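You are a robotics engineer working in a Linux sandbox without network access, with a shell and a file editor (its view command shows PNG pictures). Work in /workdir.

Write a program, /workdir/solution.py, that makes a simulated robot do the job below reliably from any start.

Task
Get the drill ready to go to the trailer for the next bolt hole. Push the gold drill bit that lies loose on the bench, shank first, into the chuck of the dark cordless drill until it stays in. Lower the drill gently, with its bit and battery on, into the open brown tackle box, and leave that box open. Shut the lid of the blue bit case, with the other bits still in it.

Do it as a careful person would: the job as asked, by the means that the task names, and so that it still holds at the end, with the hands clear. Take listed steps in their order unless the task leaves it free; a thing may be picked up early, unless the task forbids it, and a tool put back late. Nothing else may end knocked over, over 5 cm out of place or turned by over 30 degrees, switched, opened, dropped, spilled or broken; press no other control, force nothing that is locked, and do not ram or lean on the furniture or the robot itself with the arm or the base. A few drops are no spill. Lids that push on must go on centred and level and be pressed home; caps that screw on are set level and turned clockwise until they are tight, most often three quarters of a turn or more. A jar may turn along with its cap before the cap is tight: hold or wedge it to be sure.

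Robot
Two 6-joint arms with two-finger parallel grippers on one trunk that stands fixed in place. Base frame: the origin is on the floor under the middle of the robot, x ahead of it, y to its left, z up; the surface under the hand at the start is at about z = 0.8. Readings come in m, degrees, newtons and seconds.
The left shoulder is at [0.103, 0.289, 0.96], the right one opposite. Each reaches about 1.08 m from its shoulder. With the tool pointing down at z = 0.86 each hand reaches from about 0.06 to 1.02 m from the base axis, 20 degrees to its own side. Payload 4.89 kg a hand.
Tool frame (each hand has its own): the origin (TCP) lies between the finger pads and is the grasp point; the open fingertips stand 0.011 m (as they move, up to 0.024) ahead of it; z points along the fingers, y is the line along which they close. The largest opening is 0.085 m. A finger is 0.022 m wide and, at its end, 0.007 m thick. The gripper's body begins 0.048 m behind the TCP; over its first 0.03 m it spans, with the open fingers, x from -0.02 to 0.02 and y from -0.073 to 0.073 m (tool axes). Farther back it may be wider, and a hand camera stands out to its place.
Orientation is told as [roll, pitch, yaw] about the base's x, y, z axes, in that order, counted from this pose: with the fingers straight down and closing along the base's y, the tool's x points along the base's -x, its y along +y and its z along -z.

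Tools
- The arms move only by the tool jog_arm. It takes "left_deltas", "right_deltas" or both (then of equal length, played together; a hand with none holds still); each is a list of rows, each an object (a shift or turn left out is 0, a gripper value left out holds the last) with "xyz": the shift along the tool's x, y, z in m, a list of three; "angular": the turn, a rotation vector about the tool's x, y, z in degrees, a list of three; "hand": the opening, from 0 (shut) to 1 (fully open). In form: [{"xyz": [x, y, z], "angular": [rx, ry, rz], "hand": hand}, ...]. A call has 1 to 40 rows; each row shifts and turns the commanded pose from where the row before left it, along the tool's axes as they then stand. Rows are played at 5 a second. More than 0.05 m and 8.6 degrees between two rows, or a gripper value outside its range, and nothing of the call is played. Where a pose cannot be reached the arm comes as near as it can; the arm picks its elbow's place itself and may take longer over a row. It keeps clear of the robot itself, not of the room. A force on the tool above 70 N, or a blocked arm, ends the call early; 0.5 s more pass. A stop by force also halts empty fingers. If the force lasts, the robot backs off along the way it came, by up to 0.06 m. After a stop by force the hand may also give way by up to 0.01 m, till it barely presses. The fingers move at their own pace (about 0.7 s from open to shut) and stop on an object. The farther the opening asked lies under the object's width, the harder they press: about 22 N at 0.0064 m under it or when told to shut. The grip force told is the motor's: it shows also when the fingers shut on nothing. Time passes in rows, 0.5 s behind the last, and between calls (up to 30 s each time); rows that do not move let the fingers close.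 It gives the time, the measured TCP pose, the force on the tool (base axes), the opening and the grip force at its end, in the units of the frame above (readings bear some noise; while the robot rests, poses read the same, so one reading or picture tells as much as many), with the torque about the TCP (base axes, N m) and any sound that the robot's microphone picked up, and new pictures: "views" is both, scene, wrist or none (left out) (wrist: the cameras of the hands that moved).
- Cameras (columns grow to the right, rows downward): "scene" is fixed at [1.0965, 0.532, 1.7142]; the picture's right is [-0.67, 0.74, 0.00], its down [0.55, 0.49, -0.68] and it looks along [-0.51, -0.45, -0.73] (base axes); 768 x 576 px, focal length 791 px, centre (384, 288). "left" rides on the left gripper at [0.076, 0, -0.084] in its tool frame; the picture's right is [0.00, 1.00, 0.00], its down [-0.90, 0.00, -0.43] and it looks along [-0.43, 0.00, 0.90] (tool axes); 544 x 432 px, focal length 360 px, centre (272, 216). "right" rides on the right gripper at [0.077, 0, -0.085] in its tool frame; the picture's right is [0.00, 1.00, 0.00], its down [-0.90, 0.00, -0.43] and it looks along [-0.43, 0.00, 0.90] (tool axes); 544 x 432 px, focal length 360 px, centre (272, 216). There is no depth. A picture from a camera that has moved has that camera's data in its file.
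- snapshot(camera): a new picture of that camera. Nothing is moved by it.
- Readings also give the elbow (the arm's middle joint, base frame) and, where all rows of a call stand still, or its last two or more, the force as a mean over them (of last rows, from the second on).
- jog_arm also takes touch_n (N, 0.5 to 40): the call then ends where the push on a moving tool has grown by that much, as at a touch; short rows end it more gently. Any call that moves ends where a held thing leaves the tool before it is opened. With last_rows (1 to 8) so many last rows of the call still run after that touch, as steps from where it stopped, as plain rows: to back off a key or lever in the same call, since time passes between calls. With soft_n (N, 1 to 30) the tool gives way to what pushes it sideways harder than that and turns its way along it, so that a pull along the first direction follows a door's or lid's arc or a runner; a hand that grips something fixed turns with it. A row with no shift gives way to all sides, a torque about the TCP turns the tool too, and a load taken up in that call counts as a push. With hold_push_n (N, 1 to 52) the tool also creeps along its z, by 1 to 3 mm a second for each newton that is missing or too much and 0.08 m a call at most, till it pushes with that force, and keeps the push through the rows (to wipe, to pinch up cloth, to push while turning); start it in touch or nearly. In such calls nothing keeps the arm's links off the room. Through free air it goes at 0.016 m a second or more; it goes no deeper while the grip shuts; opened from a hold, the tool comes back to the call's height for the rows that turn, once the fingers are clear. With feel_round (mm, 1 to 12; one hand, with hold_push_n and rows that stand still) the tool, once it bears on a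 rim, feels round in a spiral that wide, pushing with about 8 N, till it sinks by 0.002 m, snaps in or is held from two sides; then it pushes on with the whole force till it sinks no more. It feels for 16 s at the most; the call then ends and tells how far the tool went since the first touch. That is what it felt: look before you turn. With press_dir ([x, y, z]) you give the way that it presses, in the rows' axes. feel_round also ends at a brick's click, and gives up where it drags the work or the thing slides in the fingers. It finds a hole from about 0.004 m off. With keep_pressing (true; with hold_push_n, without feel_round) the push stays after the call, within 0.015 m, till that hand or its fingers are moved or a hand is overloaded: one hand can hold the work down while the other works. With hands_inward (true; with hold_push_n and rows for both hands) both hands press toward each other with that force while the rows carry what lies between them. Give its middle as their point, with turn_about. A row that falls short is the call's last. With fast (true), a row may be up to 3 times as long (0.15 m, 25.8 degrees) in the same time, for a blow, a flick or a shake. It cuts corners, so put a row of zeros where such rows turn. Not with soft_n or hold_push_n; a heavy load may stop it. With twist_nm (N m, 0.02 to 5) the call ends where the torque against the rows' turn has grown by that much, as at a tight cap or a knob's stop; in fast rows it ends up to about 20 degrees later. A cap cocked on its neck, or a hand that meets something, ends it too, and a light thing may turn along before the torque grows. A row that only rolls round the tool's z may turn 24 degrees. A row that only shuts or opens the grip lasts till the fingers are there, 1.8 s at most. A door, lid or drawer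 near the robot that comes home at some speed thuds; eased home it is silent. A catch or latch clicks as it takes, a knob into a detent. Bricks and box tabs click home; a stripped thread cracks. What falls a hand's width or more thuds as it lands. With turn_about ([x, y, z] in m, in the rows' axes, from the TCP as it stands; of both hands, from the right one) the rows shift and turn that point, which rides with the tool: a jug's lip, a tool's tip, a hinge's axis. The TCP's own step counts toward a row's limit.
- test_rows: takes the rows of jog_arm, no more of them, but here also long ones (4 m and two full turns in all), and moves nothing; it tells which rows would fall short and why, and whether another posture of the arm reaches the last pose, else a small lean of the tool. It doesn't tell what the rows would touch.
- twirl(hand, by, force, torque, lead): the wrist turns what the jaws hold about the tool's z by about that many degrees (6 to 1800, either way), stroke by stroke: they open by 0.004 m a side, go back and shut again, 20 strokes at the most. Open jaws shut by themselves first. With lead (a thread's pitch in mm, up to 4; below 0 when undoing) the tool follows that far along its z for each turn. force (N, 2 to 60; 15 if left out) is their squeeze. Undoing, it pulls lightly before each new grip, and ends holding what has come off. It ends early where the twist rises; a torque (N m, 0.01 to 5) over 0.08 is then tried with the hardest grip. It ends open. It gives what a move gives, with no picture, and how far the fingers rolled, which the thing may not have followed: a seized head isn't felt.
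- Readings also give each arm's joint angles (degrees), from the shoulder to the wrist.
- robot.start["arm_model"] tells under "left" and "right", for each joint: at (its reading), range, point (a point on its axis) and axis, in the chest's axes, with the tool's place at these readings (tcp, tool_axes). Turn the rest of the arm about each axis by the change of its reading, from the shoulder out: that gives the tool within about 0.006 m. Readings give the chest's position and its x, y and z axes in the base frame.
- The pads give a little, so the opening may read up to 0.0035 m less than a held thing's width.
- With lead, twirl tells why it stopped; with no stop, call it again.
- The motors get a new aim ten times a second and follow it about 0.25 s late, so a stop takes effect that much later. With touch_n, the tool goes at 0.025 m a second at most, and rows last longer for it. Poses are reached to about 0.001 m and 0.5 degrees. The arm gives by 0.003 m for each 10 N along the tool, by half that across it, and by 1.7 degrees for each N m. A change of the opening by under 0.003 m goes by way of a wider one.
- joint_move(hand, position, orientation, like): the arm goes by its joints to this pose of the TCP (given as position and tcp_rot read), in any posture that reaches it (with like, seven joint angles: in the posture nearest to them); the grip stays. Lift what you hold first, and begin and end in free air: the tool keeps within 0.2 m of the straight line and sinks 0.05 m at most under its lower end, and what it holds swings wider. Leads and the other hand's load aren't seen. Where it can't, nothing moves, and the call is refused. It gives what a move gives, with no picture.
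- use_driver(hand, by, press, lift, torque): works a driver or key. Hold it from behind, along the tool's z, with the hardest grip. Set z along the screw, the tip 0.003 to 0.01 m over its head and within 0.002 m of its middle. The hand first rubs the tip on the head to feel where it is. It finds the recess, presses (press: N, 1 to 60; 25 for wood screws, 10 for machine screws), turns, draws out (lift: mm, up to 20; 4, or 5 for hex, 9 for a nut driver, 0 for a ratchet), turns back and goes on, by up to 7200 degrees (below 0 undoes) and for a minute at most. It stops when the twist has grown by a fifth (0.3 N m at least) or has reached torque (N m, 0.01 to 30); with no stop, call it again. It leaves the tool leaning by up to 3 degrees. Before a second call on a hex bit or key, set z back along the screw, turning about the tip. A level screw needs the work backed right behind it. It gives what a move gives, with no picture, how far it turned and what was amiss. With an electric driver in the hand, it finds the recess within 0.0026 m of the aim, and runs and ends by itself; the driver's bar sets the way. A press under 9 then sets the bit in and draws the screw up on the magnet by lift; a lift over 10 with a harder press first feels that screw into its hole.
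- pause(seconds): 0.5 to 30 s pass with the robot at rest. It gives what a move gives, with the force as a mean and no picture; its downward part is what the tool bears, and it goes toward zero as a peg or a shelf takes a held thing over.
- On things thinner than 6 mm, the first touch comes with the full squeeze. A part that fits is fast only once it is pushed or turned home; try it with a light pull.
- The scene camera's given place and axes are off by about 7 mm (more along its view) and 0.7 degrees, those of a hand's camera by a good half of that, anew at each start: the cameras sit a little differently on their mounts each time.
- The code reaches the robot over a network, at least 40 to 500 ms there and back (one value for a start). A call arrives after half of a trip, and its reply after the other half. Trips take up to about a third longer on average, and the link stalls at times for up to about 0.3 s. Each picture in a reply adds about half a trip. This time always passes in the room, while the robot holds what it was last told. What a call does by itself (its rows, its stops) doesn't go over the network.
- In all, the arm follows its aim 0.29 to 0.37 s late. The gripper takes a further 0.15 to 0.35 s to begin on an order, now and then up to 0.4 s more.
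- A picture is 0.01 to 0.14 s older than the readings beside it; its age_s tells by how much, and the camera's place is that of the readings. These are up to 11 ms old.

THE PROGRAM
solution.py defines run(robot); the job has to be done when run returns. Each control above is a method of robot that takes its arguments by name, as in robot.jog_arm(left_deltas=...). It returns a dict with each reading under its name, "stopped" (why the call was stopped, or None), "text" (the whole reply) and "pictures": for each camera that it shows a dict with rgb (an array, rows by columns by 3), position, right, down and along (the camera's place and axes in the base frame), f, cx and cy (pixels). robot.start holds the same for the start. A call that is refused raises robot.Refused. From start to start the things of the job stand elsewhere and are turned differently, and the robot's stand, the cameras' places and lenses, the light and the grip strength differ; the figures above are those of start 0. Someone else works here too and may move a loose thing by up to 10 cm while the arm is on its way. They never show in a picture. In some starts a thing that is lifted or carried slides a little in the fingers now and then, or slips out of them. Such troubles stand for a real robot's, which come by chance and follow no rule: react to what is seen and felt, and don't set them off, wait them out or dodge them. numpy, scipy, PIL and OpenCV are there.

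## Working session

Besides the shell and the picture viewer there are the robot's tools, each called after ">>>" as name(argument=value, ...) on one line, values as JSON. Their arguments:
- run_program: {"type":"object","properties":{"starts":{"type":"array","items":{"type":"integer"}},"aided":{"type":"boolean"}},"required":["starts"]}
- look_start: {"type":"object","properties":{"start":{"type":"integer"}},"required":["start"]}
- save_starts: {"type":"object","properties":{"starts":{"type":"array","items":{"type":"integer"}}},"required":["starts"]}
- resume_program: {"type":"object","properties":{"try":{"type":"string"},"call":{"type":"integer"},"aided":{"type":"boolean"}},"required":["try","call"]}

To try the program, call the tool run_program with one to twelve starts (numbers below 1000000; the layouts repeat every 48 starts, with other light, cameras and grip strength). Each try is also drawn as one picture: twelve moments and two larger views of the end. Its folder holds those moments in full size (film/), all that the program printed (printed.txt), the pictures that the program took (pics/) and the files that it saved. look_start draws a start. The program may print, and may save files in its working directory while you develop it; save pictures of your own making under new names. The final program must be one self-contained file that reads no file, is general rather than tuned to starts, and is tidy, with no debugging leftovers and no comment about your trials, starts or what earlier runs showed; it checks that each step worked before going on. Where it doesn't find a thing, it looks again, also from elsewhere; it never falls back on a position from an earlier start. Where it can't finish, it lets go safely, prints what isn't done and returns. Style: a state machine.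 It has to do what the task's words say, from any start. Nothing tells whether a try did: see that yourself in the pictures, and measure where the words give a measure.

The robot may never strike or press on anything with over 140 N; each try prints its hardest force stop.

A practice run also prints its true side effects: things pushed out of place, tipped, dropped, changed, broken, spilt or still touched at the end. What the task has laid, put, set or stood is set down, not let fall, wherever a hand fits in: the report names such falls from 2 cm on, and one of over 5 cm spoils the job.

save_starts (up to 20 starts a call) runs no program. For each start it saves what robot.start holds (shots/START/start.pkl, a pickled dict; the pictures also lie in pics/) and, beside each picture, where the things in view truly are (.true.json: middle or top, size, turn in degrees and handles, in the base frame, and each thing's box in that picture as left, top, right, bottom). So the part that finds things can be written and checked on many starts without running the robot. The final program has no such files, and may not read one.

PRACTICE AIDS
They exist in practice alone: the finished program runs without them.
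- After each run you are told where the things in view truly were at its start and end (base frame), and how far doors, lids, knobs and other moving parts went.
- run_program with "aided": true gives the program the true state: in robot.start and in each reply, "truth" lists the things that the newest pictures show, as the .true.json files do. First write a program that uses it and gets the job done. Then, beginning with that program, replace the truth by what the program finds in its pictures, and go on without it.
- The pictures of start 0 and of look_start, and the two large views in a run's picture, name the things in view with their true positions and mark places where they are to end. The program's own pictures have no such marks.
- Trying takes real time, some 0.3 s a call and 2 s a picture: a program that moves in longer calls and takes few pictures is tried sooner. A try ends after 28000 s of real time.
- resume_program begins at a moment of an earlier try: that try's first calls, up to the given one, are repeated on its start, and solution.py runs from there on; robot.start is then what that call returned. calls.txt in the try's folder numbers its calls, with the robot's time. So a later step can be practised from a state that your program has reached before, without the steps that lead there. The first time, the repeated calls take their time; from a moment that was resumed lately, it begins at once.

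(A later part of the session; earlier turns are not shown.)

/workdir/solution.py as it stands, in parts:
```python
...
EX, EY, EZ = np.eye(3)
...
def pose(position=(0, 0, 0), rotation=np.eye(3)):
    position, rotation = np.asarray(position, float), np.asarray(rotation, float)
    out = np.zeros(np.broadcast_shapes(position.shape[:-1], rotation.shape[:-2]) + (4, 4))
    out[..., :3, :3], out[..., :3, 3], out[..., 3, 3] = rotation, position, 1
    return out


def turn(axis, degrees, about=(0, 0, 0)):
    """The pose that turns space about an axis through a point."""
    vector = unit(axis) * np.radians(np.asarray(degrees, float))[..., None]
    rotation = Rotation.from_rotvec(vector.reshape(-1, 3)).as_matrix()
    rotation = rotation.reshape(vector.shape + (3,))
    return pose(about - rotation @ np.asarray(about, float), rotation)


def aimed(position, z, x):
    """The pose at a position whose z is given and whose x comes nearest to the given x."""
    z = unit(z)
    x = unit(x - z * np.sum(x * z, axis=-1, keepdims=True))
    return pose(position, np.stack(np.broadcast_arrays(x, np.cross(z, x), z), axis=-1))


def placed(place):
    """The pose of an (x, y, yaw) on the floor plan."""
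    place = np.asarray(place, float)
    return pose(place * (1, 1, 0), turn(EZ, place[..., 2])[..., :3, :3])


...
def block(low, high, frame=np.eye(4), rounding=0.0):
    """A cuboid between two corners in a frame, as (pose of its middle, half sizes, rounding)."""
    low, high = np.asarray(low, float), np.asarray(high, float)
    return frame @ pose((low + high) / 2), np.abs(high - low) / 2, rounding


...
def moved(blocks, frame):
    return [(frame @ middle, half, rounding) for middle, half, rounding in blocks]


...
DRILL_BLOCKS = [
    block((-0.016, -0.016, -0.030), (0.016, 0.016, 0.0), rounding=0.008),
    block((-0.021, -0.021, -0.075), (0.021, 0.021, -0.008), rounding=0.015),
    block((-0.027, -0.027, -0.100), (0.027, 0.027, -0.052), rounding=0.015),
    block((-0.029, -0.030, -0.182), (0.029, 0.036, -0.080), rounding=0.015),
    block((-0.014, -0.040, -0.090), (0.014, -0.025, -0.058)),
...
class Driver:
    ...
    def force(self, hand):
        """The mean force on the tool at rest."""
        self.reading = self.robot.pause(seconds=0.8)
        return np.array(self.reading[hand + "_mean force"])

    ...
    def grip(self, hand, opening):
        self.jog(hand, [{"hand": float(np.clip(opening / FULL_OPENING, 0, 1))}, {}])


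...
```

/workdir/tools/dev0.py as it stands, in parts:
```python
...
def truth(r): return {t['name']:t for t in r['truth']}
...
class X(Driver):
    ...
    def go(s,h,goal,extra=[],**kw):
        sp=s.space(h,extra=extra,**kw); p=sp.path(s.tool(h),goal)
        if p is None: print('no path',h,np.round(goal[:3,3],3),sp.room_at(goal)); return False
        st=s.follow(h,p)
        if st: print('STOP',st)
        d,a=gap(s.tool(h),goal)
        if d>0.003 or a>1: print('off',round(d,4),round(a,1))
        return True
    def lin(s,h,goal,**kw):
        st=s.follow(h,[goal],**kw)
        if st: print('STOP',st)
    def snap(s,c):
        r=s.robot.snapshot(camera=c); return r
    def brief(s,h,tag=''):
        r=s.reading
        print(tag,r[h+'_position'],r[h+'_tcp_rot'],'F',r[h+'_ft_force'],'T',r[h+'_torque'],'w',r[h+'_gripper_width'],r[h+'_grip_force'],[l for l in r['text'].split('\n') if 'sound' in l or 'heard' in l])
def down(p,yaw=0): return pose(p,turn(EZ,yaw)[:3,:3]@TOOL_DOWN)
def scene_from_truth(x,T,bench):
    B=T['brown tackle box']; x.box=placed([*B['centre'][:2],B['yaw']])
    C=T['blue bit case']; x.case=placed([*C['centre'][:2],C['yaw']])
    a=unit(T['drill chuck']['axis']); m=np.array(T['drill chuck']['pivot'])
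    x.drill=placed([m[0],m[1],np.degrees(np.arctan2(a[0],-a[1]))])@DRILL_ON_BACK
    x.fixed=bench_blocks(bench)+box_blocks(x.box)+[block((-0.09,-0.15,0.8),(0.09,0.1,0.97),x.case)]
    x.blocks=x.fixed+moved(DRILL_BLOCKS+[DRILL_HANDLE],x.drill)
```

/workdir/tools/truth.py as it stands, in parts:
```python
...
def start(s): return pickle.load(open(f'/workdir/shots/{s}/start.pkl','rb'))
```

View /workdir/tmp/a.png

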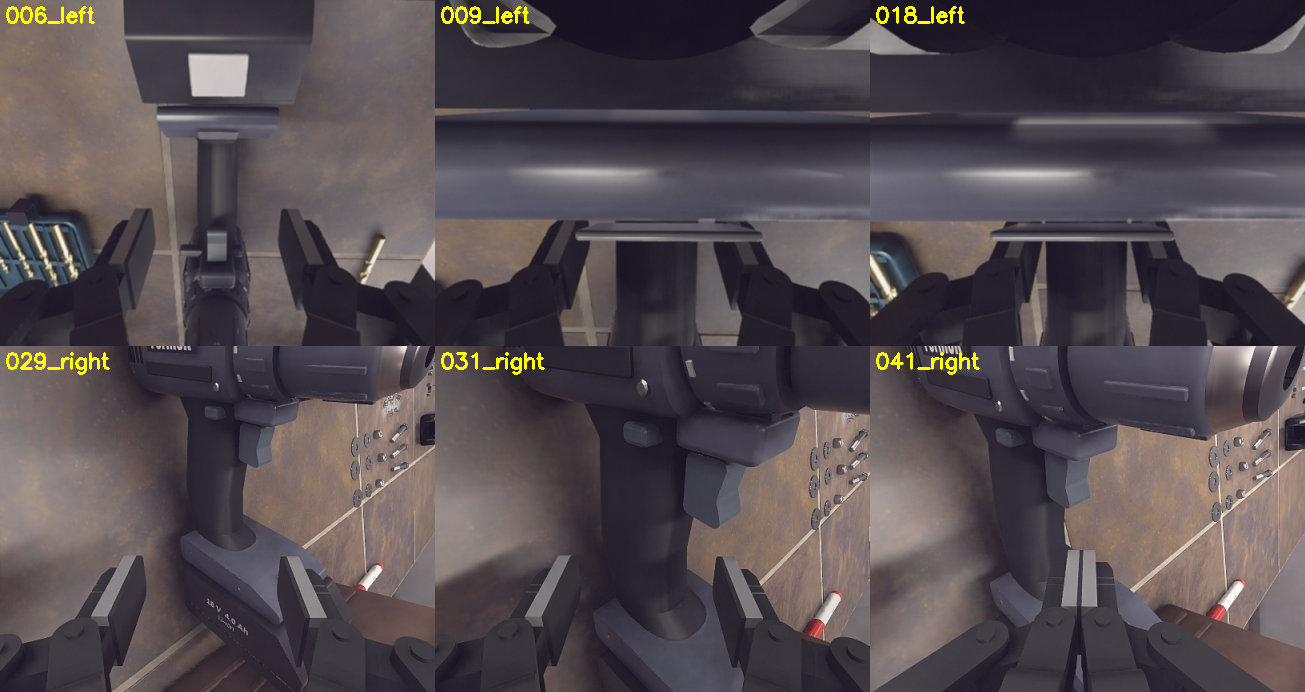

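```bash
cd /workdir; cat src/[a-e]_*.py tools/dev0.py > solution.py; cat >> solution.py <<'EOF'
def run(robot):
    x=X(robot); T=truth(robot.start); h='left'
    scene_from_truth(x,T,[0.252,0.086,45])
    x.go('right',down([0.25,-0.45,1.25]))
    known=set(l.split(':')[0] for l in robot.start['text'].split('\n'))
    # handle widths at several leans
    for gam in (20,45):
        x.grip(h,0.072)
        G=x.drill@pose((0,-0.098,-0.114))@turn(EY,-gam)@turn(EX,-7)@aimed((0,0,0),-EZ,-EY)@turn(EZ,180)@pose((0,0,-0.016))
        if gam==45: G=G@pose((0,0,0.002))
        x.blocks=x.fixed[:-1]+[block((-0.09,-0.15,0.8),(0.09,0.1,0.95),x.case)]+moved(DRILL_BLOCKS,x.drill)
        if not x.go(h,G@pose((0,0,-0.06))): continue
        x.lin(h,G,step=0.01,touch_n=5); x.brief(h,'at')
        x.grip(h,0); x.brief(h,'shut'); c=truth(x.snap('scene')); print(c['drill chuck']['axis'],c['drill chuck']['pivot'])
        x.grip(h,0.072); x.lin(h,G@pose((0,0,-0.06)))
    K=placed([0.7262,0.2922,-45])
    x.grip(h,0.035)
    def tool(th,lean):
        d=np.array([np.cos(np.radians(th)),0,np.sin(np.radians(th))])
        return K@pose(np.array([0,0,0.82])+0.135*d)@turn(EY,lean)@aimed((0,0,0),-EZ,EY)@pose((0,0,-0.022))
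    x.go(h,pose(EZ*0.06)@tool(113,0)); x.snap(h)
    x.lin(h,tool(113,0),step=0.01,touch_n=4)
    for th in (105,98,90,82,74,66,58,50):
        x.lin(h,tool(th,max(0,(90-th)*0.6)),step=0.01); F=x.force(h)
        print(th,np.round(K[:3,:3].T@F,1),truth(x.snap(h)).get('blue bit case lid',{}).get('now'),*[l for l in x.reading['text'].split('\n') if l.split(':')[0] not in known and 'mean' not in l])
    x.lin(h,x.tool(h)@pose((0,0,-0.05)),step=0.004);print(*[l for l in x.reading['text'].split('\n') if l.split(':')[0] not in known and 'mean' not in l])
    x.force(h); print(truth(x.snap('scene')).get('blue bit case lid',{}).get('now'))
    x.lin(h,pose(EZ*0.15)@x.tool(h)); x.snap(h)
EOF
```

```text
(no output)
```

>>> run_program(starts=[21], aided=true)

```text
start 21: the program ran to its end; ended at 82 s after 48 calls; force stops 0; side effects: none; picture: runs/014_start21/film.png
truly, at the start (base frame, m): drill chuck middle [0.67, 0.02, 0.948], turned to -0.0 degrees (shut 0.0, open 360.0); black cordless drill middle [0.695, -0.004, 0.86], turned 46.0 degrees; blue bit case lid middle [0.702, 0.316, 0.888], turned to 112.0 degrees (shut 0.0, open 112.0); drill clutch ring middle [0.661, 0.028, 0.913], turned to 0.0 degrees (shut 0.0, open 120.0); drill trigger middle [0.694, -0.003, 0.886], slid to -0.0 (shut 0.0, open 0.008); drill speed switch middle [0.629, 0.06, 0.891], slid to 0.0 (shut 0.0, open 0.01); drill direction switch middle [0.68, 0.017, 0.873], slid to 0.005 (shut -0.005, open 0.005); drill battery middle [0.786, -0.092, 0.864], turned 46.0 degrees; large drill bit middle [0.47, -0.045, 0.805], turned -135.0 degrees; blue bit case middle [0.776, 0.243, 0.811], turned -135.0 degrees; thick drill bit middle [0.759, 0.219, 0.808],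 turned -135.0 degrees; thickest drill bit middle [0.736, 0.203, 0.809], turned -135.0 degrees; medium drill bit middle [0.785, 0.233, 0.807], turned -135.0 degrees; thin drill bit middle [0.807, 0.251, 0.806], turned -135.0 degrees; thinnest drill bit middle [0.83, 0.267, 0.806], turned -135.0 degrees; brown tackle box middle [0.947, -0.222, 0.895], turned -50.0 degrees
truly, at the end (base frame, m): drill chuck middle [0.669, 0.02, 0.948], turned to 3.6 degrees (shut 0.0, open 360.0); black cordless drill middle [0.693, -0.004, 0.86], turned 45.0 degrees; blue bit case lid middle [0.754, 0.264, 0.885], turned to 54.1 degrees (shut 0.0, open 112.0); blue bit case latch middle [0.809, 0.155, 0.818], slid to 0.0 (shut 0.0, open 0.022); medium drill bit middle [0.785, 0.233, 0.807], turned -135.0 degrees; thin drill bit middle [0.807, 0.251, 0.806], turned -135.0 degrees; thick drill bit middle [0.759, 0.219, 0.808], turned -135.0 degrees; blue bit case middle [0.776, 0.242, 0.811], turned -135.0 degrees; thinnest drill bit middle [0.831, 0.267, 0.806], turned -135.0 degrees; thickest drill bit middle [0.736, 0.203, 0.809], turned -135.0 degrees; drill clutch ring middle [0.661, 0.029, 0.913], turned to 0.0 degrees (shut 0.0, open 120.0); drill speed switch middle [0.629, 0.061, 0.891], slid to 0.0 (shut 0.0, open 0.01); drill direction switch middle [0.68, 0.017, 0.873], slid to 0.005 (shut -0.005, open 0.005); drill trigger middle [0.693, -0.004, 0.886], slid to -0.0 (shut 0.0, open 0.008); fender washer middle [0.981, 0.195, 0.801], turned -135.0 degrees; fender washer middle [1.002, 0.164, 0.801], turned -135.0 degrees
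truly, parts that move: drill chuck turns from 0 (shut) to 360 (open) degrees: -0 at the start, -0 to 3.6 on the way, 3.6 at the end; blue bit case lid turns from 0 (shut) to 112 (open) degrees: 112 at the start, 54.1 to 112 on the way, 54.1 at the end; drill clutch ring turns from 0 (shut) to 120 (open) degrees: 0 at the start, 0 to 0 on the way, 0 at the end; drill trigger slides from 0 (shut) to 8 (open) mm: -0 at the start, -0 to -0 on the way, -0 at the end; drill speed switch slides from 0 (shut) to 10 (open) mm: 0 at the start, 0 to 0 on the way, 0 at the end; drill direction switch slides from -5 (shut) to 5 (open) mm: 5 at the start, 5 to 5 on the way, 5 at the end; blue bit case latch slides from 0 (shut) to 22 (open) mm: 0 at the start, 0 to 0 on the way, 0 at the end
STOP stopped in row 10 (left hand): the force on the tool changed by as much as was asked; the commanded pose now lies on the row's line, as far along as the tool got
at [0.7154, -0.0317, 0.8545] [19.6, 12.5, -46.0] F [-0.5, -1.1, 0.9] T [0.16, -0.11, 0.11] w 0.0726 0.1 []
shut [0.7171, -0.031, 0.8565] [20.0, 12.2, -45.4] F [2.2, 1.8, 3.9] T [-0.11, -0.26, 0.29] w 0.0487 22.5 []
[0.23, -0.23, 0.95] [0.677, 0.014, 0.976]
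STOP stopped in row 7 (left hand): the force on the tool changed by as much as was asked; the commanded pose now lies on the row's line, as far along as the tool got
at [0.7061, -0.041, 0.8555] [43.4, 13.8, -48.7] F [-0.4, 1.7, 0.4] T [0.02, -0.01, 0.05] w 0.0723 1.1 []
shut [0.7086, -0.0418, 0.8649] [44.6, 13.0, -48.5] F [8.3, 0.1, 15.8] T [-0.04, -0.4, 0.16] w 0.0539 22.2 []
[0.22, -0.23, 0.95] [0.675, 0.013, 0.976]
105 [-0.2 -0.1 -0.1] 106.7
98 [0.3 0.1 0.1] 101.0
90 [-0.1 -0.2 -0.2] 93.6
82 [-0.1 -0.2 -0.2] 85.5
74 [ 0.3 -0.   0. ] 77.6
66 [-0.1  0.1  0.2] 69.4
58 [ 0.2 -0.   0. ] 62.0
50 [-0.2 -0.   0.2] 54.1
left joints allow a turn about the tool's z of: [50.0, -290.0]
54.1
```

```bash
cd /workdir; ls; ls runs; cat src/a_geometry.py src/b_arm.py
```

```text
pics
runs
shots
solution.py
src
start0
tmp
tools
002_start1
005_start0
006_start2
007_start28
008_start2
009_start2
010_start2
011_start2
012_start21
013_start21
014_start21
import itertools

import cv2
import numpy as np
from scipy.ndimage import map_coordinates
from scipy.optimize import least_squares
from scipy.spatial.transform import Rotation

# ======================================================================================
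# Geometry: poses are 4 x 4 matrices, lengths are in metres and angles in degrees.
# ======================================================================================

EX, EY, EZ = np.eye(3)
HANDS = ("left", "right")


def unit(v):
    v = np.asarray(v, float)
    return v / np.maximum(np.linalg.norm(v, axis=-1, keepdims=True), 1e-12)


def pose(position=(0, 0, 0), rotation=np.eye(3)):
    position, rotation = np.asarray(position, float), np.asarray(rotation, float)
    out = np.zeros(np.broadcast_shapes(position.shape[:-1], rotation.shape[:-2]) + (4, 4))
    out[..., :3, :3], out[..., :3, 3], out[..., 3, 3] = rotation, position, 1
    return out


def turn(axis, degrees, about=(0, 0, 0)):
    """The pose that turns space about an axis through a point."""
    vector = unit(axis) * np.radians(np.asarray(degrees, float))[..., None]
    rotation = Rotation.from_rotvec(vector.reshape(-1, 3)).as_matrix()
    rotation = rotation.reshape(vector.shape + (3,))
    return pose(about - rotation @ np.asarray(about, float), rotation)


def aimed(position, z, x):
    """The pose at a position whose z is given and whose x comes nearest to the given x."""
    z = unit(z)
    x = unit(x - z * np.sum(x * z, axis=-1, keepdims=True))
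    return pose(position, np.stack(np.broadcast_arrays(x, np.cross(z, x), z), axis=-1))


def placed(place):
    """The pose of an (x, y, yaw) on the floor plan."""
    place = np.asarray(place, float)
    return pose(place * (1, 1, 0), turn(EZ, place[..., 2])[..., :3, :3])


def inverse(poses):
    back = np.swapaxes(poses[..., :3, :3], -1, -2)
    return pose(-(back @ poses[..., :3, 3:])[..., 0], back)


def apply(poses, points):
    points = np.asarray(points, float)
    if points.ndim == 1:
        return poses[..., :3, :3] @ points + poses[..., :3, 3]
    return points @ np.swapaxes(poses[..., :3, :3], -1, -2) + poses[..., None, :3, 3]


def turn_between(a, b):
    """The rotation vector that leads from pose a to pose b, in the axes of a."""
    return Rotation.from_matrix(a[:3, :3].T @ b[:3, :3]).as_rotvec(degrees=True)


def gap(a, b):
    """The distance and the angle between two poses."""
    return np.linalg.norm(a[:3, 3] - b[:3, 3]), np.linalg.norm(turn_between(a, b))


def line(a, b, step=0.01, angle=3.0):
    """Even steps from pose a (left out) to pose b."""
    distance, degrees = gap(a, b)
    count = max(1, int(np.ceil(max(distance / step, degrees / angle) - 1e-6)))
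    share = np.arange(1, count + 1)[:, None] / count
    turns = Rotation.from_rotvec(share * turn_between(a, b), degrees=True).as_matrix()
    return pose(a[:3, 3] + share * (b[:3, 3] - a[:3, 3]), a[:3, :3] @ turns)


def beads(a, b, radius, count):
    """A row of spheres (x, y, z, radius) from a to b."""
    return np.column_stack([np.linspace(a, b, count), np.full(count, radius)])


def block(low, high, frame=np.eye(4), rounding=0.0):
    """A cuboid between two corners in a frame, as (pose of its middle, half sizes, rounding)."""
    low, high = np.asarray(low, float), np.asarray(high, float)
    return frame @ pose((low + high) / 2), np.abs(high - low) / 2, rounding


def rod(a, b, radius):
    """The capsule round the line from a to b, as a rounded cuboid."""
    along = np.subtract(b, a)
    return block(np.full(3, -radius), radius + np.linalg.norm(along) * EZ,
                 aimed(a, along, np.array([0.31, 0.53, 0.79])), radius)


def moved(blocks, frame):
    return [(frame @ middle, half, rounding) for middle, half, rounding in blocks]


# ======================================================================================
# The arms: kinematics, and the spheres that stand for their links and hands.
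# ======================================================================================

SHOULDER = {"left": np.array([0.06, 0.42, 0.96]), "right": np.array([0.06, -0.42, 0.96])}
INWARD = {"left": -1.0, "right": 1.0}
UPPER_ARM, FOREARM, WRIST_ASIDE, WRIST_AHEAD, WRIST_TO_TCP = 0.425, 0.392, 0.134, 0.1, 0.2421
JOINT_LOW = np.array([-150, -85, 14, -58, 18, -168.0])
JOINT_HIGH = np.array([150, 105, 152, 215, 162, 168.0])
TOOL_DOWN = np.diag([-1.0, 1.0, -1.0])
FULL_OPENING = 0.085
PAD_HALF_WIDTH = 0.011
CAMERA_MOUNT = aimed((0.0765, 0, -0.0845), (-0.43, 0, 0.903), EY)
ARM_MARGIN, HAND_MARGIN, FINGER_MARGIN = 0.012, 0.003, 0.0
LINKS = ((0, 1, 0.060, 8), (1, 2, 0.064, 4), (3, 4, 0.048, 10), (5, 6, 0.052, 5),
         (7, 8, 0.048, 4), (9, 10, 0.046, 4))
LINK_RADII = np.concatenate([np.full(count, radius) for _, _, radius, count in LINKS])


def fingertip(opening):
    """How far the fingertips stand ahead of the TCP at an opening."""
    return 0.0244 - 0.0134 * (opening / FULL_OPENING) ** 2.6


def forward(hand, joints):
    """The tool's poses and the middles of the link spheres for rows of joint angles."""
    heading, lift, elbow, pitch, swing, roll = np.radians(joints).T[..., None]
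    out = np.cos(heading) * EX + np.sin(heading) * EY
    left = np.cross(EZ, out)
    inward = INWARD[hand] * left
    upper = SHOULDER[hand] + UPPER_ARM * (np.sin(lift) * out + np.cos(lift) * EZ)
    fore = upper + FOREARM * (np.sin(lift + elbow) * out + np.cos(lift + elbow) * EZ)
    dip = lift + elbow - pitch
    ahead = np.cos(dip) * out - np.sin(dip) * EZ
    bend = fore + WRIST_ASIDE * inward
    wrist = bend + WRIST_AHEAD * ahead
    z = np.sin(swing) * np.cross(left, ahead) + np.cos(swing) * left
    x = -np.cos(roll) * ahead - np.sin(roll) * np.cross(ahead, z)
    ends = (SHOULDER[hand] + 0.138 * inward, upper + 0.138 * inward, upper, upper, fore,
            fore - 0.015 * inward, bend, bend - 0.015 * ahead, wrist, wrist - 0.02 * z,
            wrist + 0.085 * z)
    links = [np.linspace(ends[a], ends[b], count, axis=1) for a, b, _, count in LINKS]
    return aimed(wrist + WRIST_TO_TCP * z, z, x), np.concatenate(links, axis=1)


def joints_for(hand, tools):
    """Joint angles for rows of tool poses; NaN where a pose is out of reach."""
    x, z = tools[:, :3, 0], tools[:, :3, 2]
    wrist = tools[:, :3, 3] - WRIST_TO_TCP * z - SHOULDER[hand]
    with np.errstate(invalid="ignore"):
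        reach = np.sqrt(wrist[:, 0] ** 2 + wrist[:, 1] ** 2 - WRIST_ASIDE ** 2)
        heading = np.arctan2(wrist[:, 1], wrist[:, 0]) - np.arctan2(INWARD[hand] * WRIST_ASIDE, reach)
        out = np.cos(heading)[:, None] * EX + np.sin(heading)[:, None] * EY
        dip = np.arctan2(-np.sum(z * out, 1), -z[:, 2])
        swing = np.arccos(np.sum(z * np.cross(EZ, out), 1))
        far, high = reach - WRIST_AHEAD * np.cos(dip), wrist[:, 2] + WRIST_AHEAD * np.sin(dip)
        elbow = np.arccos((far ** 2 + high ** 2 - UPPER_ARM ** 2 - FOREARM ** 2)
                          / (2 * UPPER_ARM * FOREARM))
    lift = np.arctan2(far, high) - np.arctan2(FOREARM * np.sin(elbow), UPPER_ARM + FOREARM * np.cos(elbow))
    ahead = np.cos(dip)[:, None] * out - np.sin(dip)[:, None] * EZ
    roll = np.arctan2(-np.sum(x * np.cross(ahead, z), 1), -np.sum(x * ahead, 1))
    return np.degrees(np.column_stack([heading, lift, elbow, lift + elbow - dip, swing, roll]))


def hand_spheres(opening):
    """The gripper and its camera as spheres in the tool frame, margins included."""
    tip, half = fingertip(opening), opening / 2
    body = [beads((0, 0, -0.160), (0, 0, -0.128), 0.040, 2),
            beads((0, -0.020, -0.068), (0, 0.020, -0.068), 0.020, 3),
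            beads((0, -0.028, -0.094), (0, 0.028, -0.094), 0.020, 3),
            beads((0.026, 0, -0.112), (0.054, 0, -0.116), 0.013, 2),
            [(0.084, 0, -0.098, 0.021)]]
    fingers = []
    for side in (-1, 1):
        body.append(beads((-0.043, side * 0.009, -0.091), (-0.043, side * 0.009, -0.109), 0.013, 2))
        body.append(beads((0, side * (half + 0.020), tip - 0.053),
                          (0, side * (0.050 + 0.2 * half), -0.061 - 0.5 * half), 0.017, 3))
        for x in (-0.007, 0, 0.007):
            fingers.append([(x, side * (half + 0.004), tip - 0.004, 0.004)])
        for x in (-0.0055, 0.0055):
            fingers.append(beads((x, side * (half + 0.0065), tip - 0.012),
                                 (x, side * (half + 0.008), tip - 0.036), 0.0065, 3))
    return np.vstack([np.vstack(body) + (0, 0, 0, HAND_MARGIN),
                      np.vstack(fingers) + (0, 0, 0, FINGER_MARGIN)])
```

```bash
cd /workdir; cat src/c_things.py src/d_plan.py src/e_driver.py
```

```text
# ======================================================================================
# The things of the job: their sizes and shapes, each in its own frame.
# ======================================================================================

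BENCH_Z = 0.8
BOX_HALF, BOX_HEIGHT, BOX_WALL = np.array([0.134, 0.150]), 0.19, 0.004
BOX_LID = turn(EY, 98, (0.134, 0, BENCH_Z + 0.2))


def bench_blocks(place):
    frame = placed(place)
    return [block((-0.3, -1.2, 0.6), (2, 0.3, BENCH_Z), frame),
            block((-0.005, -0.005, 0.6), (2, 0.03, BENCH_Z + 0.156), frame),
            block((0.70, -0.39, BENCH_Z), (0.86, -0.26, BENCH_Z + 0.28), frame)]


def box_blocks(frame):
    (x, y), low, high = BOX_HALF, BENCH_Z, BENCH_Z + BOX_HEIGHT
    return [block((-x, -y, low), (BOX_WALL - x, y, high), frame), block((x - BOX_WALL, -y, low), (x, y, high + 0.02), frame),
            block((-x, -y, low), (x, BOX_WALL - y, high), frame), block((-x, y - BOX_WALL, low), (x, y, high), frame),
            block((-x - 0.012, -y, high), (x, y, high + 0.022), frame @ BOX_LID),
            block((-0.015, -0.07, high), (0.015, 0.07, high + 0.065), frame @ BOX_LID)]


# The drill's frame lies in the chuck's mouth: z points out of the chuck, y away from the battery.
DRILL_BLOCKS = [
    block((-0.016, -0.016, -0.030), (0.016, 0.016, 0.0), rounding=0.008),
    block((-0.021, -0.021, -0.075), (0.021, 0.021, -0.008), rounding=0.015),
    block((-0.027, -0.027, -0.100), (0.027, 0.027, -0.052), rounding=0.015),
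    block((-0.029, -0.030, -0.182), (0.029, 0.036, -0.080), rounding=0.015),
    block((-0.014, -0.040, -0.090), (0.014, -0.025, -0.058)),
    block((-0.031, -0.037, -0.106), (0.031, -0.027, -0.092)),
    block((-0.008, -0.066, -0.090), (0.008, -0.040, -0.070)),
    block((-0.031, -0.154, -0.125), (0.031, -0.130, -0.050)),
    block((-0.037, -0.205, -0.116), (0.037, -0.154, -0.027)),
    block((-0.037, -0.205, -0.030), (0.037, -0.180, 0.001)),
    block((-0.037, -0.037, -0.020), (0.037, 0.037, 0.002), turn(EX, -47, (0, 0, 0)) if False else pose((0, -0.155, -0.026)) @ turn(EX, -45))]
DRILL_HANDLE = block((-0.017, -0.140, -0.137), (0.017, -0.020, -0.091), rounding=0.016)
DRILL_ON_BACK = pose((0, 0, BENCH_Z + 0.176)) @ turn(EX, 18.9)
BIT_LENGTH, BIT_RADIUS = 0.116, 0.0045


# ======================================================================================
# Planning: clearance among cuboids, and paths through joint space.
# ======================================================================================

STAND = [block((-0.13, -0.56, 0.70), (0.17, 0.56, 0.80)), block((-0.13, -0.04, 0.8), (-0.05, 0.04, 2.0))]
JOINT_SWEEP = np.array([1.0, 1.0, 0.8, 0.5, 0.4, 0.2])


def arm_blocks(hand, tool):
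    """An arm at rest as cuboids, for the other arm to keep clear of."""
    links = forward(hand, joints_for(hand, tool[None]))[1][0]
    ends = np.cumsum([0] + [count for *_, count in LINKS])
    blocks = [rod(links[a], links[b - 1], LINK_RADII[a]) for a, b in zip(ends[:-1], ends[1:])]
    return blocks + [block((-0.045, -0.078, -0.16), (0.045, 0.078, 0.03), tool),
                     block((0.04, -0.03, -0.13), (0.11, 0.03, -0.07), tool)]


def sphere_gaps(middles, radii, blocks):
    """The least gap to any cuboid, for each row of spheres."""
    least = np.full(len(middles), 1.0)
    middles = middles.astype(np.float32)
    for frame, half, rounding in blocks:
        over = np.abs((middles - frame[:3, 3].astype(np.float32)) @ frame[:3, :3].astype(np.float32))
        over -= (half - rounding).astype(np.float32)
        inside = np.minimum(np.maximum(np.maximum(over[..., 0], over[..., 1]), over[..., 2]), 0)
        np.maximum(over, 0, out=over)
        distance = np.sqrt(np.einsum("...i,...i", over, over)) + inside
        least = np.minimum(least, (distance - radii).min(axis=1) - rounding)
    return least


class Space:
    """One arm among obstacles. `load` is what it holds, as spheres in the tool frame;
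    `touched` are obstacles that the fingers and the load, but nothing else, may meet."""

    def __init__(self, hand, blocks, opening, load=None, touched=()):
        self.hand, self.blocks, self.touched = hand, list(blocks) + STAND, list(touched)
        self.spheres = hand_spheres(opening)
        self.bulky = self.spheres[:, 2] < -0.03
        if load is not None:
            self.spheres = np.vstack([self.spheres, load])
            self.bulky = np.concatenate([self.bulky, np.zeros(len(load), bool)])

    def room(self, joints):
        """The clearance beyond the margins for rows of joint angles; -1 where out of range."""
        room = np.full(len(joints), -1.0)
        valid = np.all((joints >= JOINT_LOW) & (joints <= JOINT_HIGH), axis=1)
        if valid.any():
            tools, links = forward(self.hand, joints[valid])
            carried, radii = apply(tools, self.spheres[:, :3]), self.spheres[:, 3]
            own = np.linalg.norm(carried[:, ::3, None] - links[:, None, :21:2], axis=-1)
            room[valid] = np.min([
                sphere_gaps(links[:, 3:], LINK_RADII[3:] + ARM_MARGIN, self.blocks + self.touched),
                sphere_gaps(carried, radii, self.blocks),
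                sphere_gaps(carried[:, self.bulky], radii[self.bulky], self.touched),
                (own - radii[::3, None] - LINK_RADII[:21:2]).min(axis=(1, 2))], axis=0)
        return room

    def room_at(self, tools):
        """The clearance at tool poses, in an array of any shape."""
        return self.room(joints_for(self.hand, tools.reshape(-1, 4, 4))).reshape(tools.shape[:-2])

    def path(self, start, goal, wanted=0.03):
        """Tool poses that lead from one pose to another with as much room as can be had."""
        ends = joints_for(self.hand, np.array([start, goal]))
        ends[0] = np.clip(ends[0], JOINT_LOW, JOINT_HIGH)
        at_ends = self.room(ends)
        if np.isnan(ends).any() or at_ends[1] < 0:
            return None
        for least in (wanted, wanted / 3, 0.0):
            def free(a, b):
                joints = self.between(a, b)
                away = np.abs((joints[:, None] - ends) * JOINT_SWEEP).max(axis=2)
                return self.room(joints) >= np.minimum(least, (at_ends - 0.002 + 0.0012 * away).min(axis=1))
            corners = self.search(ends, free)
            if corners is not None:
                joints = np.vstack([self.between(a, b) for a, b in zip(corners[:-1], corners[1:])])
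                return forward(self.hand, joints)[0]
        return None

    @staticmethod
    def between(a, b):
        count = int(np.abs((b - a) * JOINT_SWEEP).max() / 1.0) + 1
        return np.linspace(a, b, count + 1)[1:]

    def search(self, ends, free):
        """Grows a tree from either end until they join, then cuts the corners."""
        if free(*ends).all():
            return ends
        random = np.random.default_rng(0)
        low = np.maximum(JOINT_LOW, ends.min(axis=0) - (30, 45, 35, 35, 35, 40))
        high = np.minimum(JOINT_HIGH, ends.max(axis=0) + (30, 10, 30, 35, 35, 40))
        trees = [[[ends[0]]], [[ends[1]]]]

        def grow(tree, target):
            branch = min(tree, key=lambda b: np.abs((b[-1] - target) * JOINT_SWEEP).sum())
            clear = free(branch[-1], target)
            reached = len(clear) if clear.all() else int(np.argmin(clear)) - 2
            if reached > 0:
                tree.append(branch + [self.between(branch[-1], target)[reached - 1]])
            return reached > 0, clear.all()

        for attempt in range(300):
            one, other = trees[attempt % 2], trees[1 - attempt % 2]
            if grow(one, random.uniform(low, high))[0] and grow(other, one[-1][-1])[1]:
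                corners = trees[0][-1] + trees[1][-1][-2::-1]
                break
        else:
            return None
        for _ in range(40):
            if len(corners) > 2:
                i, j = np.sort(random.choice(len(corners) - 1, 2, replace=False))
                a, b = (corners[k] + random.uniform() * (corners[k + 1] - corners[k]) for k in (i, j))
                if free(a, b).all():
                    corners = corners[:i + 1] + [a, b] + corners[j + 1:]
        return corners


# ======================================================================================
# The robot's controls, in terms of poses.
# ======================================================================================

class Setback(Exception):
    """A step did not work out; the state machine looks again and decides anew."""


class Driver:
    """Moves the arms along poses and keeps the newest readings."""

    def __init__(self, robot):
        self.robot, self.reading = robot, robot.start

    def tool(self, hand):
        angles = Rotation.from_euler("xyz", self.reading[hand + "_tcp_rot"], degrees=True)
        return pose(self.reading[hand + "_position"], angles.as_matrix() @ TOOL_DOWN)

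    def opening(self, hand):
        return self.reading[hand + "_gripper_width"]

    def force(self, hand):
        """The mean force on the tool at rest."""
        self.reading = self.robot.pause(seconds=0.8)
        return np.array(self.reading[hand + "_mean force"])

    def jog(self, hand, rows, **options):
        """Plays rows; gives the reason for a stop, or None."""
        for first in range(0, len(rows), 40):
            self.reading = self.robot.jog_arm(**{hand + "_deltas": rows[first:first + 40]}, **options)
            if self.reading["stopped"]:
                return self.reading["stopped"]
        return None

    def follow(self, hand, poses, step=0.04, angle=7.5, **options):
        """Leads the tool through poses, easing in and out; gives the reason for a stop, or None."""
        track = [self.tool(hand)]
        for goal in poses:
            track.extend(line(track[-1], goal, step / 8, angle / 8))
        rows_to = np.cumsum([0] + [max(np.divide(gap(a, b), (step, angle))) for a, b in zip(track, track[1:])])
        marks, here = [], 0.0
        while here < rows_to[-1] - 1e-6:
            here += min(1.0, 0.35 + 0.5 * here, 0.25 + 0.4 * (rows_to[-1] - here))
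            marks.append(min(np.searchsorted(rows_to, here - 1e-6), len(track) - 1))
        rows = []
        for a, b in zip([0] + marks, marks):
            rows.append({"xyz": apply(inverse(track[a]), track[b][:3, 3]).tolist(),
                         "angular": turn_between(track[a], track[b]).tolist()})
        return self.jog(hand, rows + [{}], **options)

    def grip(self, hand, opening):
        self.jog(hand, [{"hand": float(np.clip(opening / FULL_OPENING, 0, 1))}, {}])
```

```bash
cd /workdir; cat tools/dev0.py tools/off.py tools/truth.py tools/pic.py tools/montage.py; ls tools
```

```text
import pickle
def truth(r): return {t['name']:t for t in r['truth']}
def camera_pose(target,dist,az,tilt):
    f=np.array([np.cos(np.radians(az)),np.sin(np.radians(az)),0])
    al=f*np.sin(np.radians(tilt))-EZ*np.cos(np.radians(tilt))
    return aimed(np.asarray(target)-al*dist,al,np.cross(EZ,f))@inverse(CAMERA_MOUNT)
class X(Driver):
    blocks=[]
    def space(s,h,opening=None,extra=[],**kw):
        o=HANDS[h=='left']
        return Space(h,s.blocks+extra+arm_blocks(o,s.tool(o)),s.opening(h) if opening is None else opening,**kw)
    def go(s,h,goal,extra=[],**kw):
        sp=s.space(h,extra=extra,**kw); p=sp.path(s.tool(h),goal)
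        if p is None: print('no path',h,np.round(goal[:3,3],3),sp.room_at(goal)); return False
        st=s.follow(h,p)
        if st: print('STOP',st)
        d,a=gap(s.tool(h),goal)
        if d>0.003 or a>1: print('off',round(d,4),round(a,1))
        return True
    def lin(s,h,goal,**kw):
        st=s.follow(h,[goal],**kw)
        if st: print('STOP',st)
    def snap(s,c):
        r=s.robot.snapshot(camera=c); return r
    def brief(s,h,tag=''):
        r=s.reading
        print(tag,r[h+'_position'],r[h+'_tcp_rot'],'F',r[h+'_ft_force'],'T',r[h+'_torque'],'w',r[h+'_gripper_width'],r[h+'_grip_force'],[l for l in r['text'].split('\n') if 'sound' in l or 'heard' in l])
def down(p,yaw=0): return pose(p,turn(EZ,yaw)[:3,:3]@TOOL_DOWN)
def scene_from_truth(x,T,bench):
    B=T['brown tackle box']; x.box=placed([*B['centre'][:2],B['yaw']])
    C=T['blue bit case']; x.case=placed([*C['centre'][:2],C['yaw']])
    a=unit(T['drill chuck']['axis']); m=np.array(T['drill chuck']['pivot'])
    x.drill=placed([m[0],m[1],np.degrees(np.arctan2(a[0],-a[1]))])@DRILL_ON_BACK
    x.fixed=bench_blocks(bench)+box_blocks(x.box)+[block((-0.09,-0.15,0.8),(0.09,0.1,0.97),x.case)]
    x.blocks=x.fixed+moved(DRILL_BLOCKS+[DRILL_HANDLE],x.drill)
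import glob,sys
sys.path.insert(0,'/workdir/tools')
exec(''.join(open(f).read() for f in sorted(glob.glob('/workdir/src/[a-e]_*.py')))+open('/workdir/tools/dev0.py').read())
from truth import things,start
def why(sp,tool):
    j=joints_for(sp.hand,tool[None])
    if not np.all((j>=JOINT_LOW)&(j<=JOINT_HIGH)): return 'joints '+str(np.round(j[0]))
    t,L=forward(sp.hand,j); C=apply(t,sp.spheres[:,:3]); out=[]
    for k,b in enumerate(sp.blocks):
        for nm,P,R in (('link',L[:,3:],LINK_RADII[3:]+ARM_MARGIN),('hand',C,sp.spheres[:,3])):
            g=sphere_gaps(P[0][:,None],R[:,None],[b]); out.append((round(float(g.min()),4),nm,int(g.argmin()),k))
    return sorted(out)[:2]
import json,pickle,numpy as np
def things(s):
    T={}
    for c in ['left','right','scene']:
        for t in json.load(open(f'/workdir/shots/{s}/pics/000_{c}.true.json'))['things']:
            T.setdefault(t['name'],t)
    return T
def start(s): return pickle.load(open(f'/workdir/shots/{s}/start.pkl','rb'))
import json, cv2, numpy as np
def load(path):
    d=json.load(open(path[:-4]+'.json'))
    d={k:(np.array(v) if isinstance(v,list) else v) for k,v in d.items()}
    d['rgb']=cv2.imread(path)[:,:,::-1].copy(); return d
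def proj(c,P):
    P=np.asarray(P,float)-c['position']; z=P@c['along']
    return np.stack([c['cx']+c['f']*(P@c['right'])/z, c['cy']+c['f']*(P@c['down'])/z],-1)
def ray(c,u,v): 
    d=c['along']+c['right']*(u-c['cx'])/c['f']+c['down']*(v-c['cy'])/c['f']; return d/np.linalg.norm(d)
def onz(c,u,v,z):
    d=ray(c,u,v); return c['position']+d*(z-c['position'][2])/d[2]
def onplane(c,u,v,p,n):
    d=ray(c,u,v); return c['position']+d*((np.asarray(p)-c['position'])@n)/(d@n)
def tri(obs):
    A=np.zeros((3,3)); b=np.zeros(3)
    for c,u,v in obs:
        d=ray(c,u,v); M=np.eye(3)-np.outer(d,d); A+=M; b+=M@c['position']
    return np.linalg.solve(A,b)
def rect(c,o,ex,ey,xr,yr,res):
    "orthographic resampling of the picture on a plane, with a grid"
    xs=np.arange(xr[0],xr[1],res); ys=np.arange(yr[1],yr[0],-res)
    X,Y=np.meshgrid(xs,ys); P=np.asarray(o)+X[...,None]*ex+Y[...,None]*ey
    uv=proj(c,P).astype(np.float32)-0.5
    return cv2.remap(c['rgb'][:,:,::-1],uv[...,0],uv[...,1],cv2.INTER_CUBIC)
def grid(im,xr,yr,res,step,mm=True):
    o=im.copy()
    for x in np.arange(np.ceil(xr[0]/step)*step,xr[1],step):
        u=int(round((x-xr[0])/res)); cv2.line(o,(u,0),(u,im.shape[0]),(0,255,0),1); cv2.putText(im,'%d'%round(x*1000),(u+2,12),0,0.4,(0,255,255),1);cv2.putText(o,'%d'%round(x*1000),(u+2,12),0,0.4,(0,255,255),1)
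    for y in np.arange(np.ceil(yr[0]/step)*step,yr[1],step):
        v=int(round((yr[1]-y)/res)); cv2.line(o,(0,v),(im.shape[1],v),(0,255,0),1); cv2.putText(im,'%d'%round(y*1000),(2,v-2),0,0.4,(0,255,255),1);cv2.putText(o,'%d'%round(y*1000),(2,v-2),0,0.4,(0,255,255),1)
    return cv2.addWeighted(o,0.25,im,0.75,0)
import sys, cv2, numpy as np
def montage(files, out, cols, scale=1.0, labels=None):
    ims=[cv2.imread(f) if isinstance(f,str) else f for f in files]
    ims=[cv2.resize(i,None,fx=scale,fy=scale,interpolation=cv2.INTER_AREA if scale<1 else cv2.INTER_CUBIC) for i in ims]
    h=max(i.shape[0] for i in ims); w=max(i.shape[1] for i in ims)
    rows=(len(ims)+cols-1)//cols
    M=np.zeros((rows*h,cols*w,3),np.uint8)
    for k,i in enumerate(ims):
        i=i.copy()
        if labels: cv2.putText(i,str(labels[k]),(5,22),cv2.FONT_HERSHEY_SIMPLEX,0.7,(0,255,255),2)
        M[(k//cols)*h:(k//cols)*h+i.shape[0],(k%cols)*w:(k%cols)*w+i.shape[1]]=i
    cv2.imwrite(out,M)
if __name__=='__main__':
    out=sys.argv[1]; cols=int(sys.argv[2]); sc=float(sys.argv[3])
    montage(sys.argv[4:],out,cols,sc,[f.split('/')[-1][:-4] for f in sys.argv[4:]])
base_explore.py
dev0.py
montage.py
off.py
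pic.py
t1.py
t2.py
t3.py
t4.py
truth.py
```

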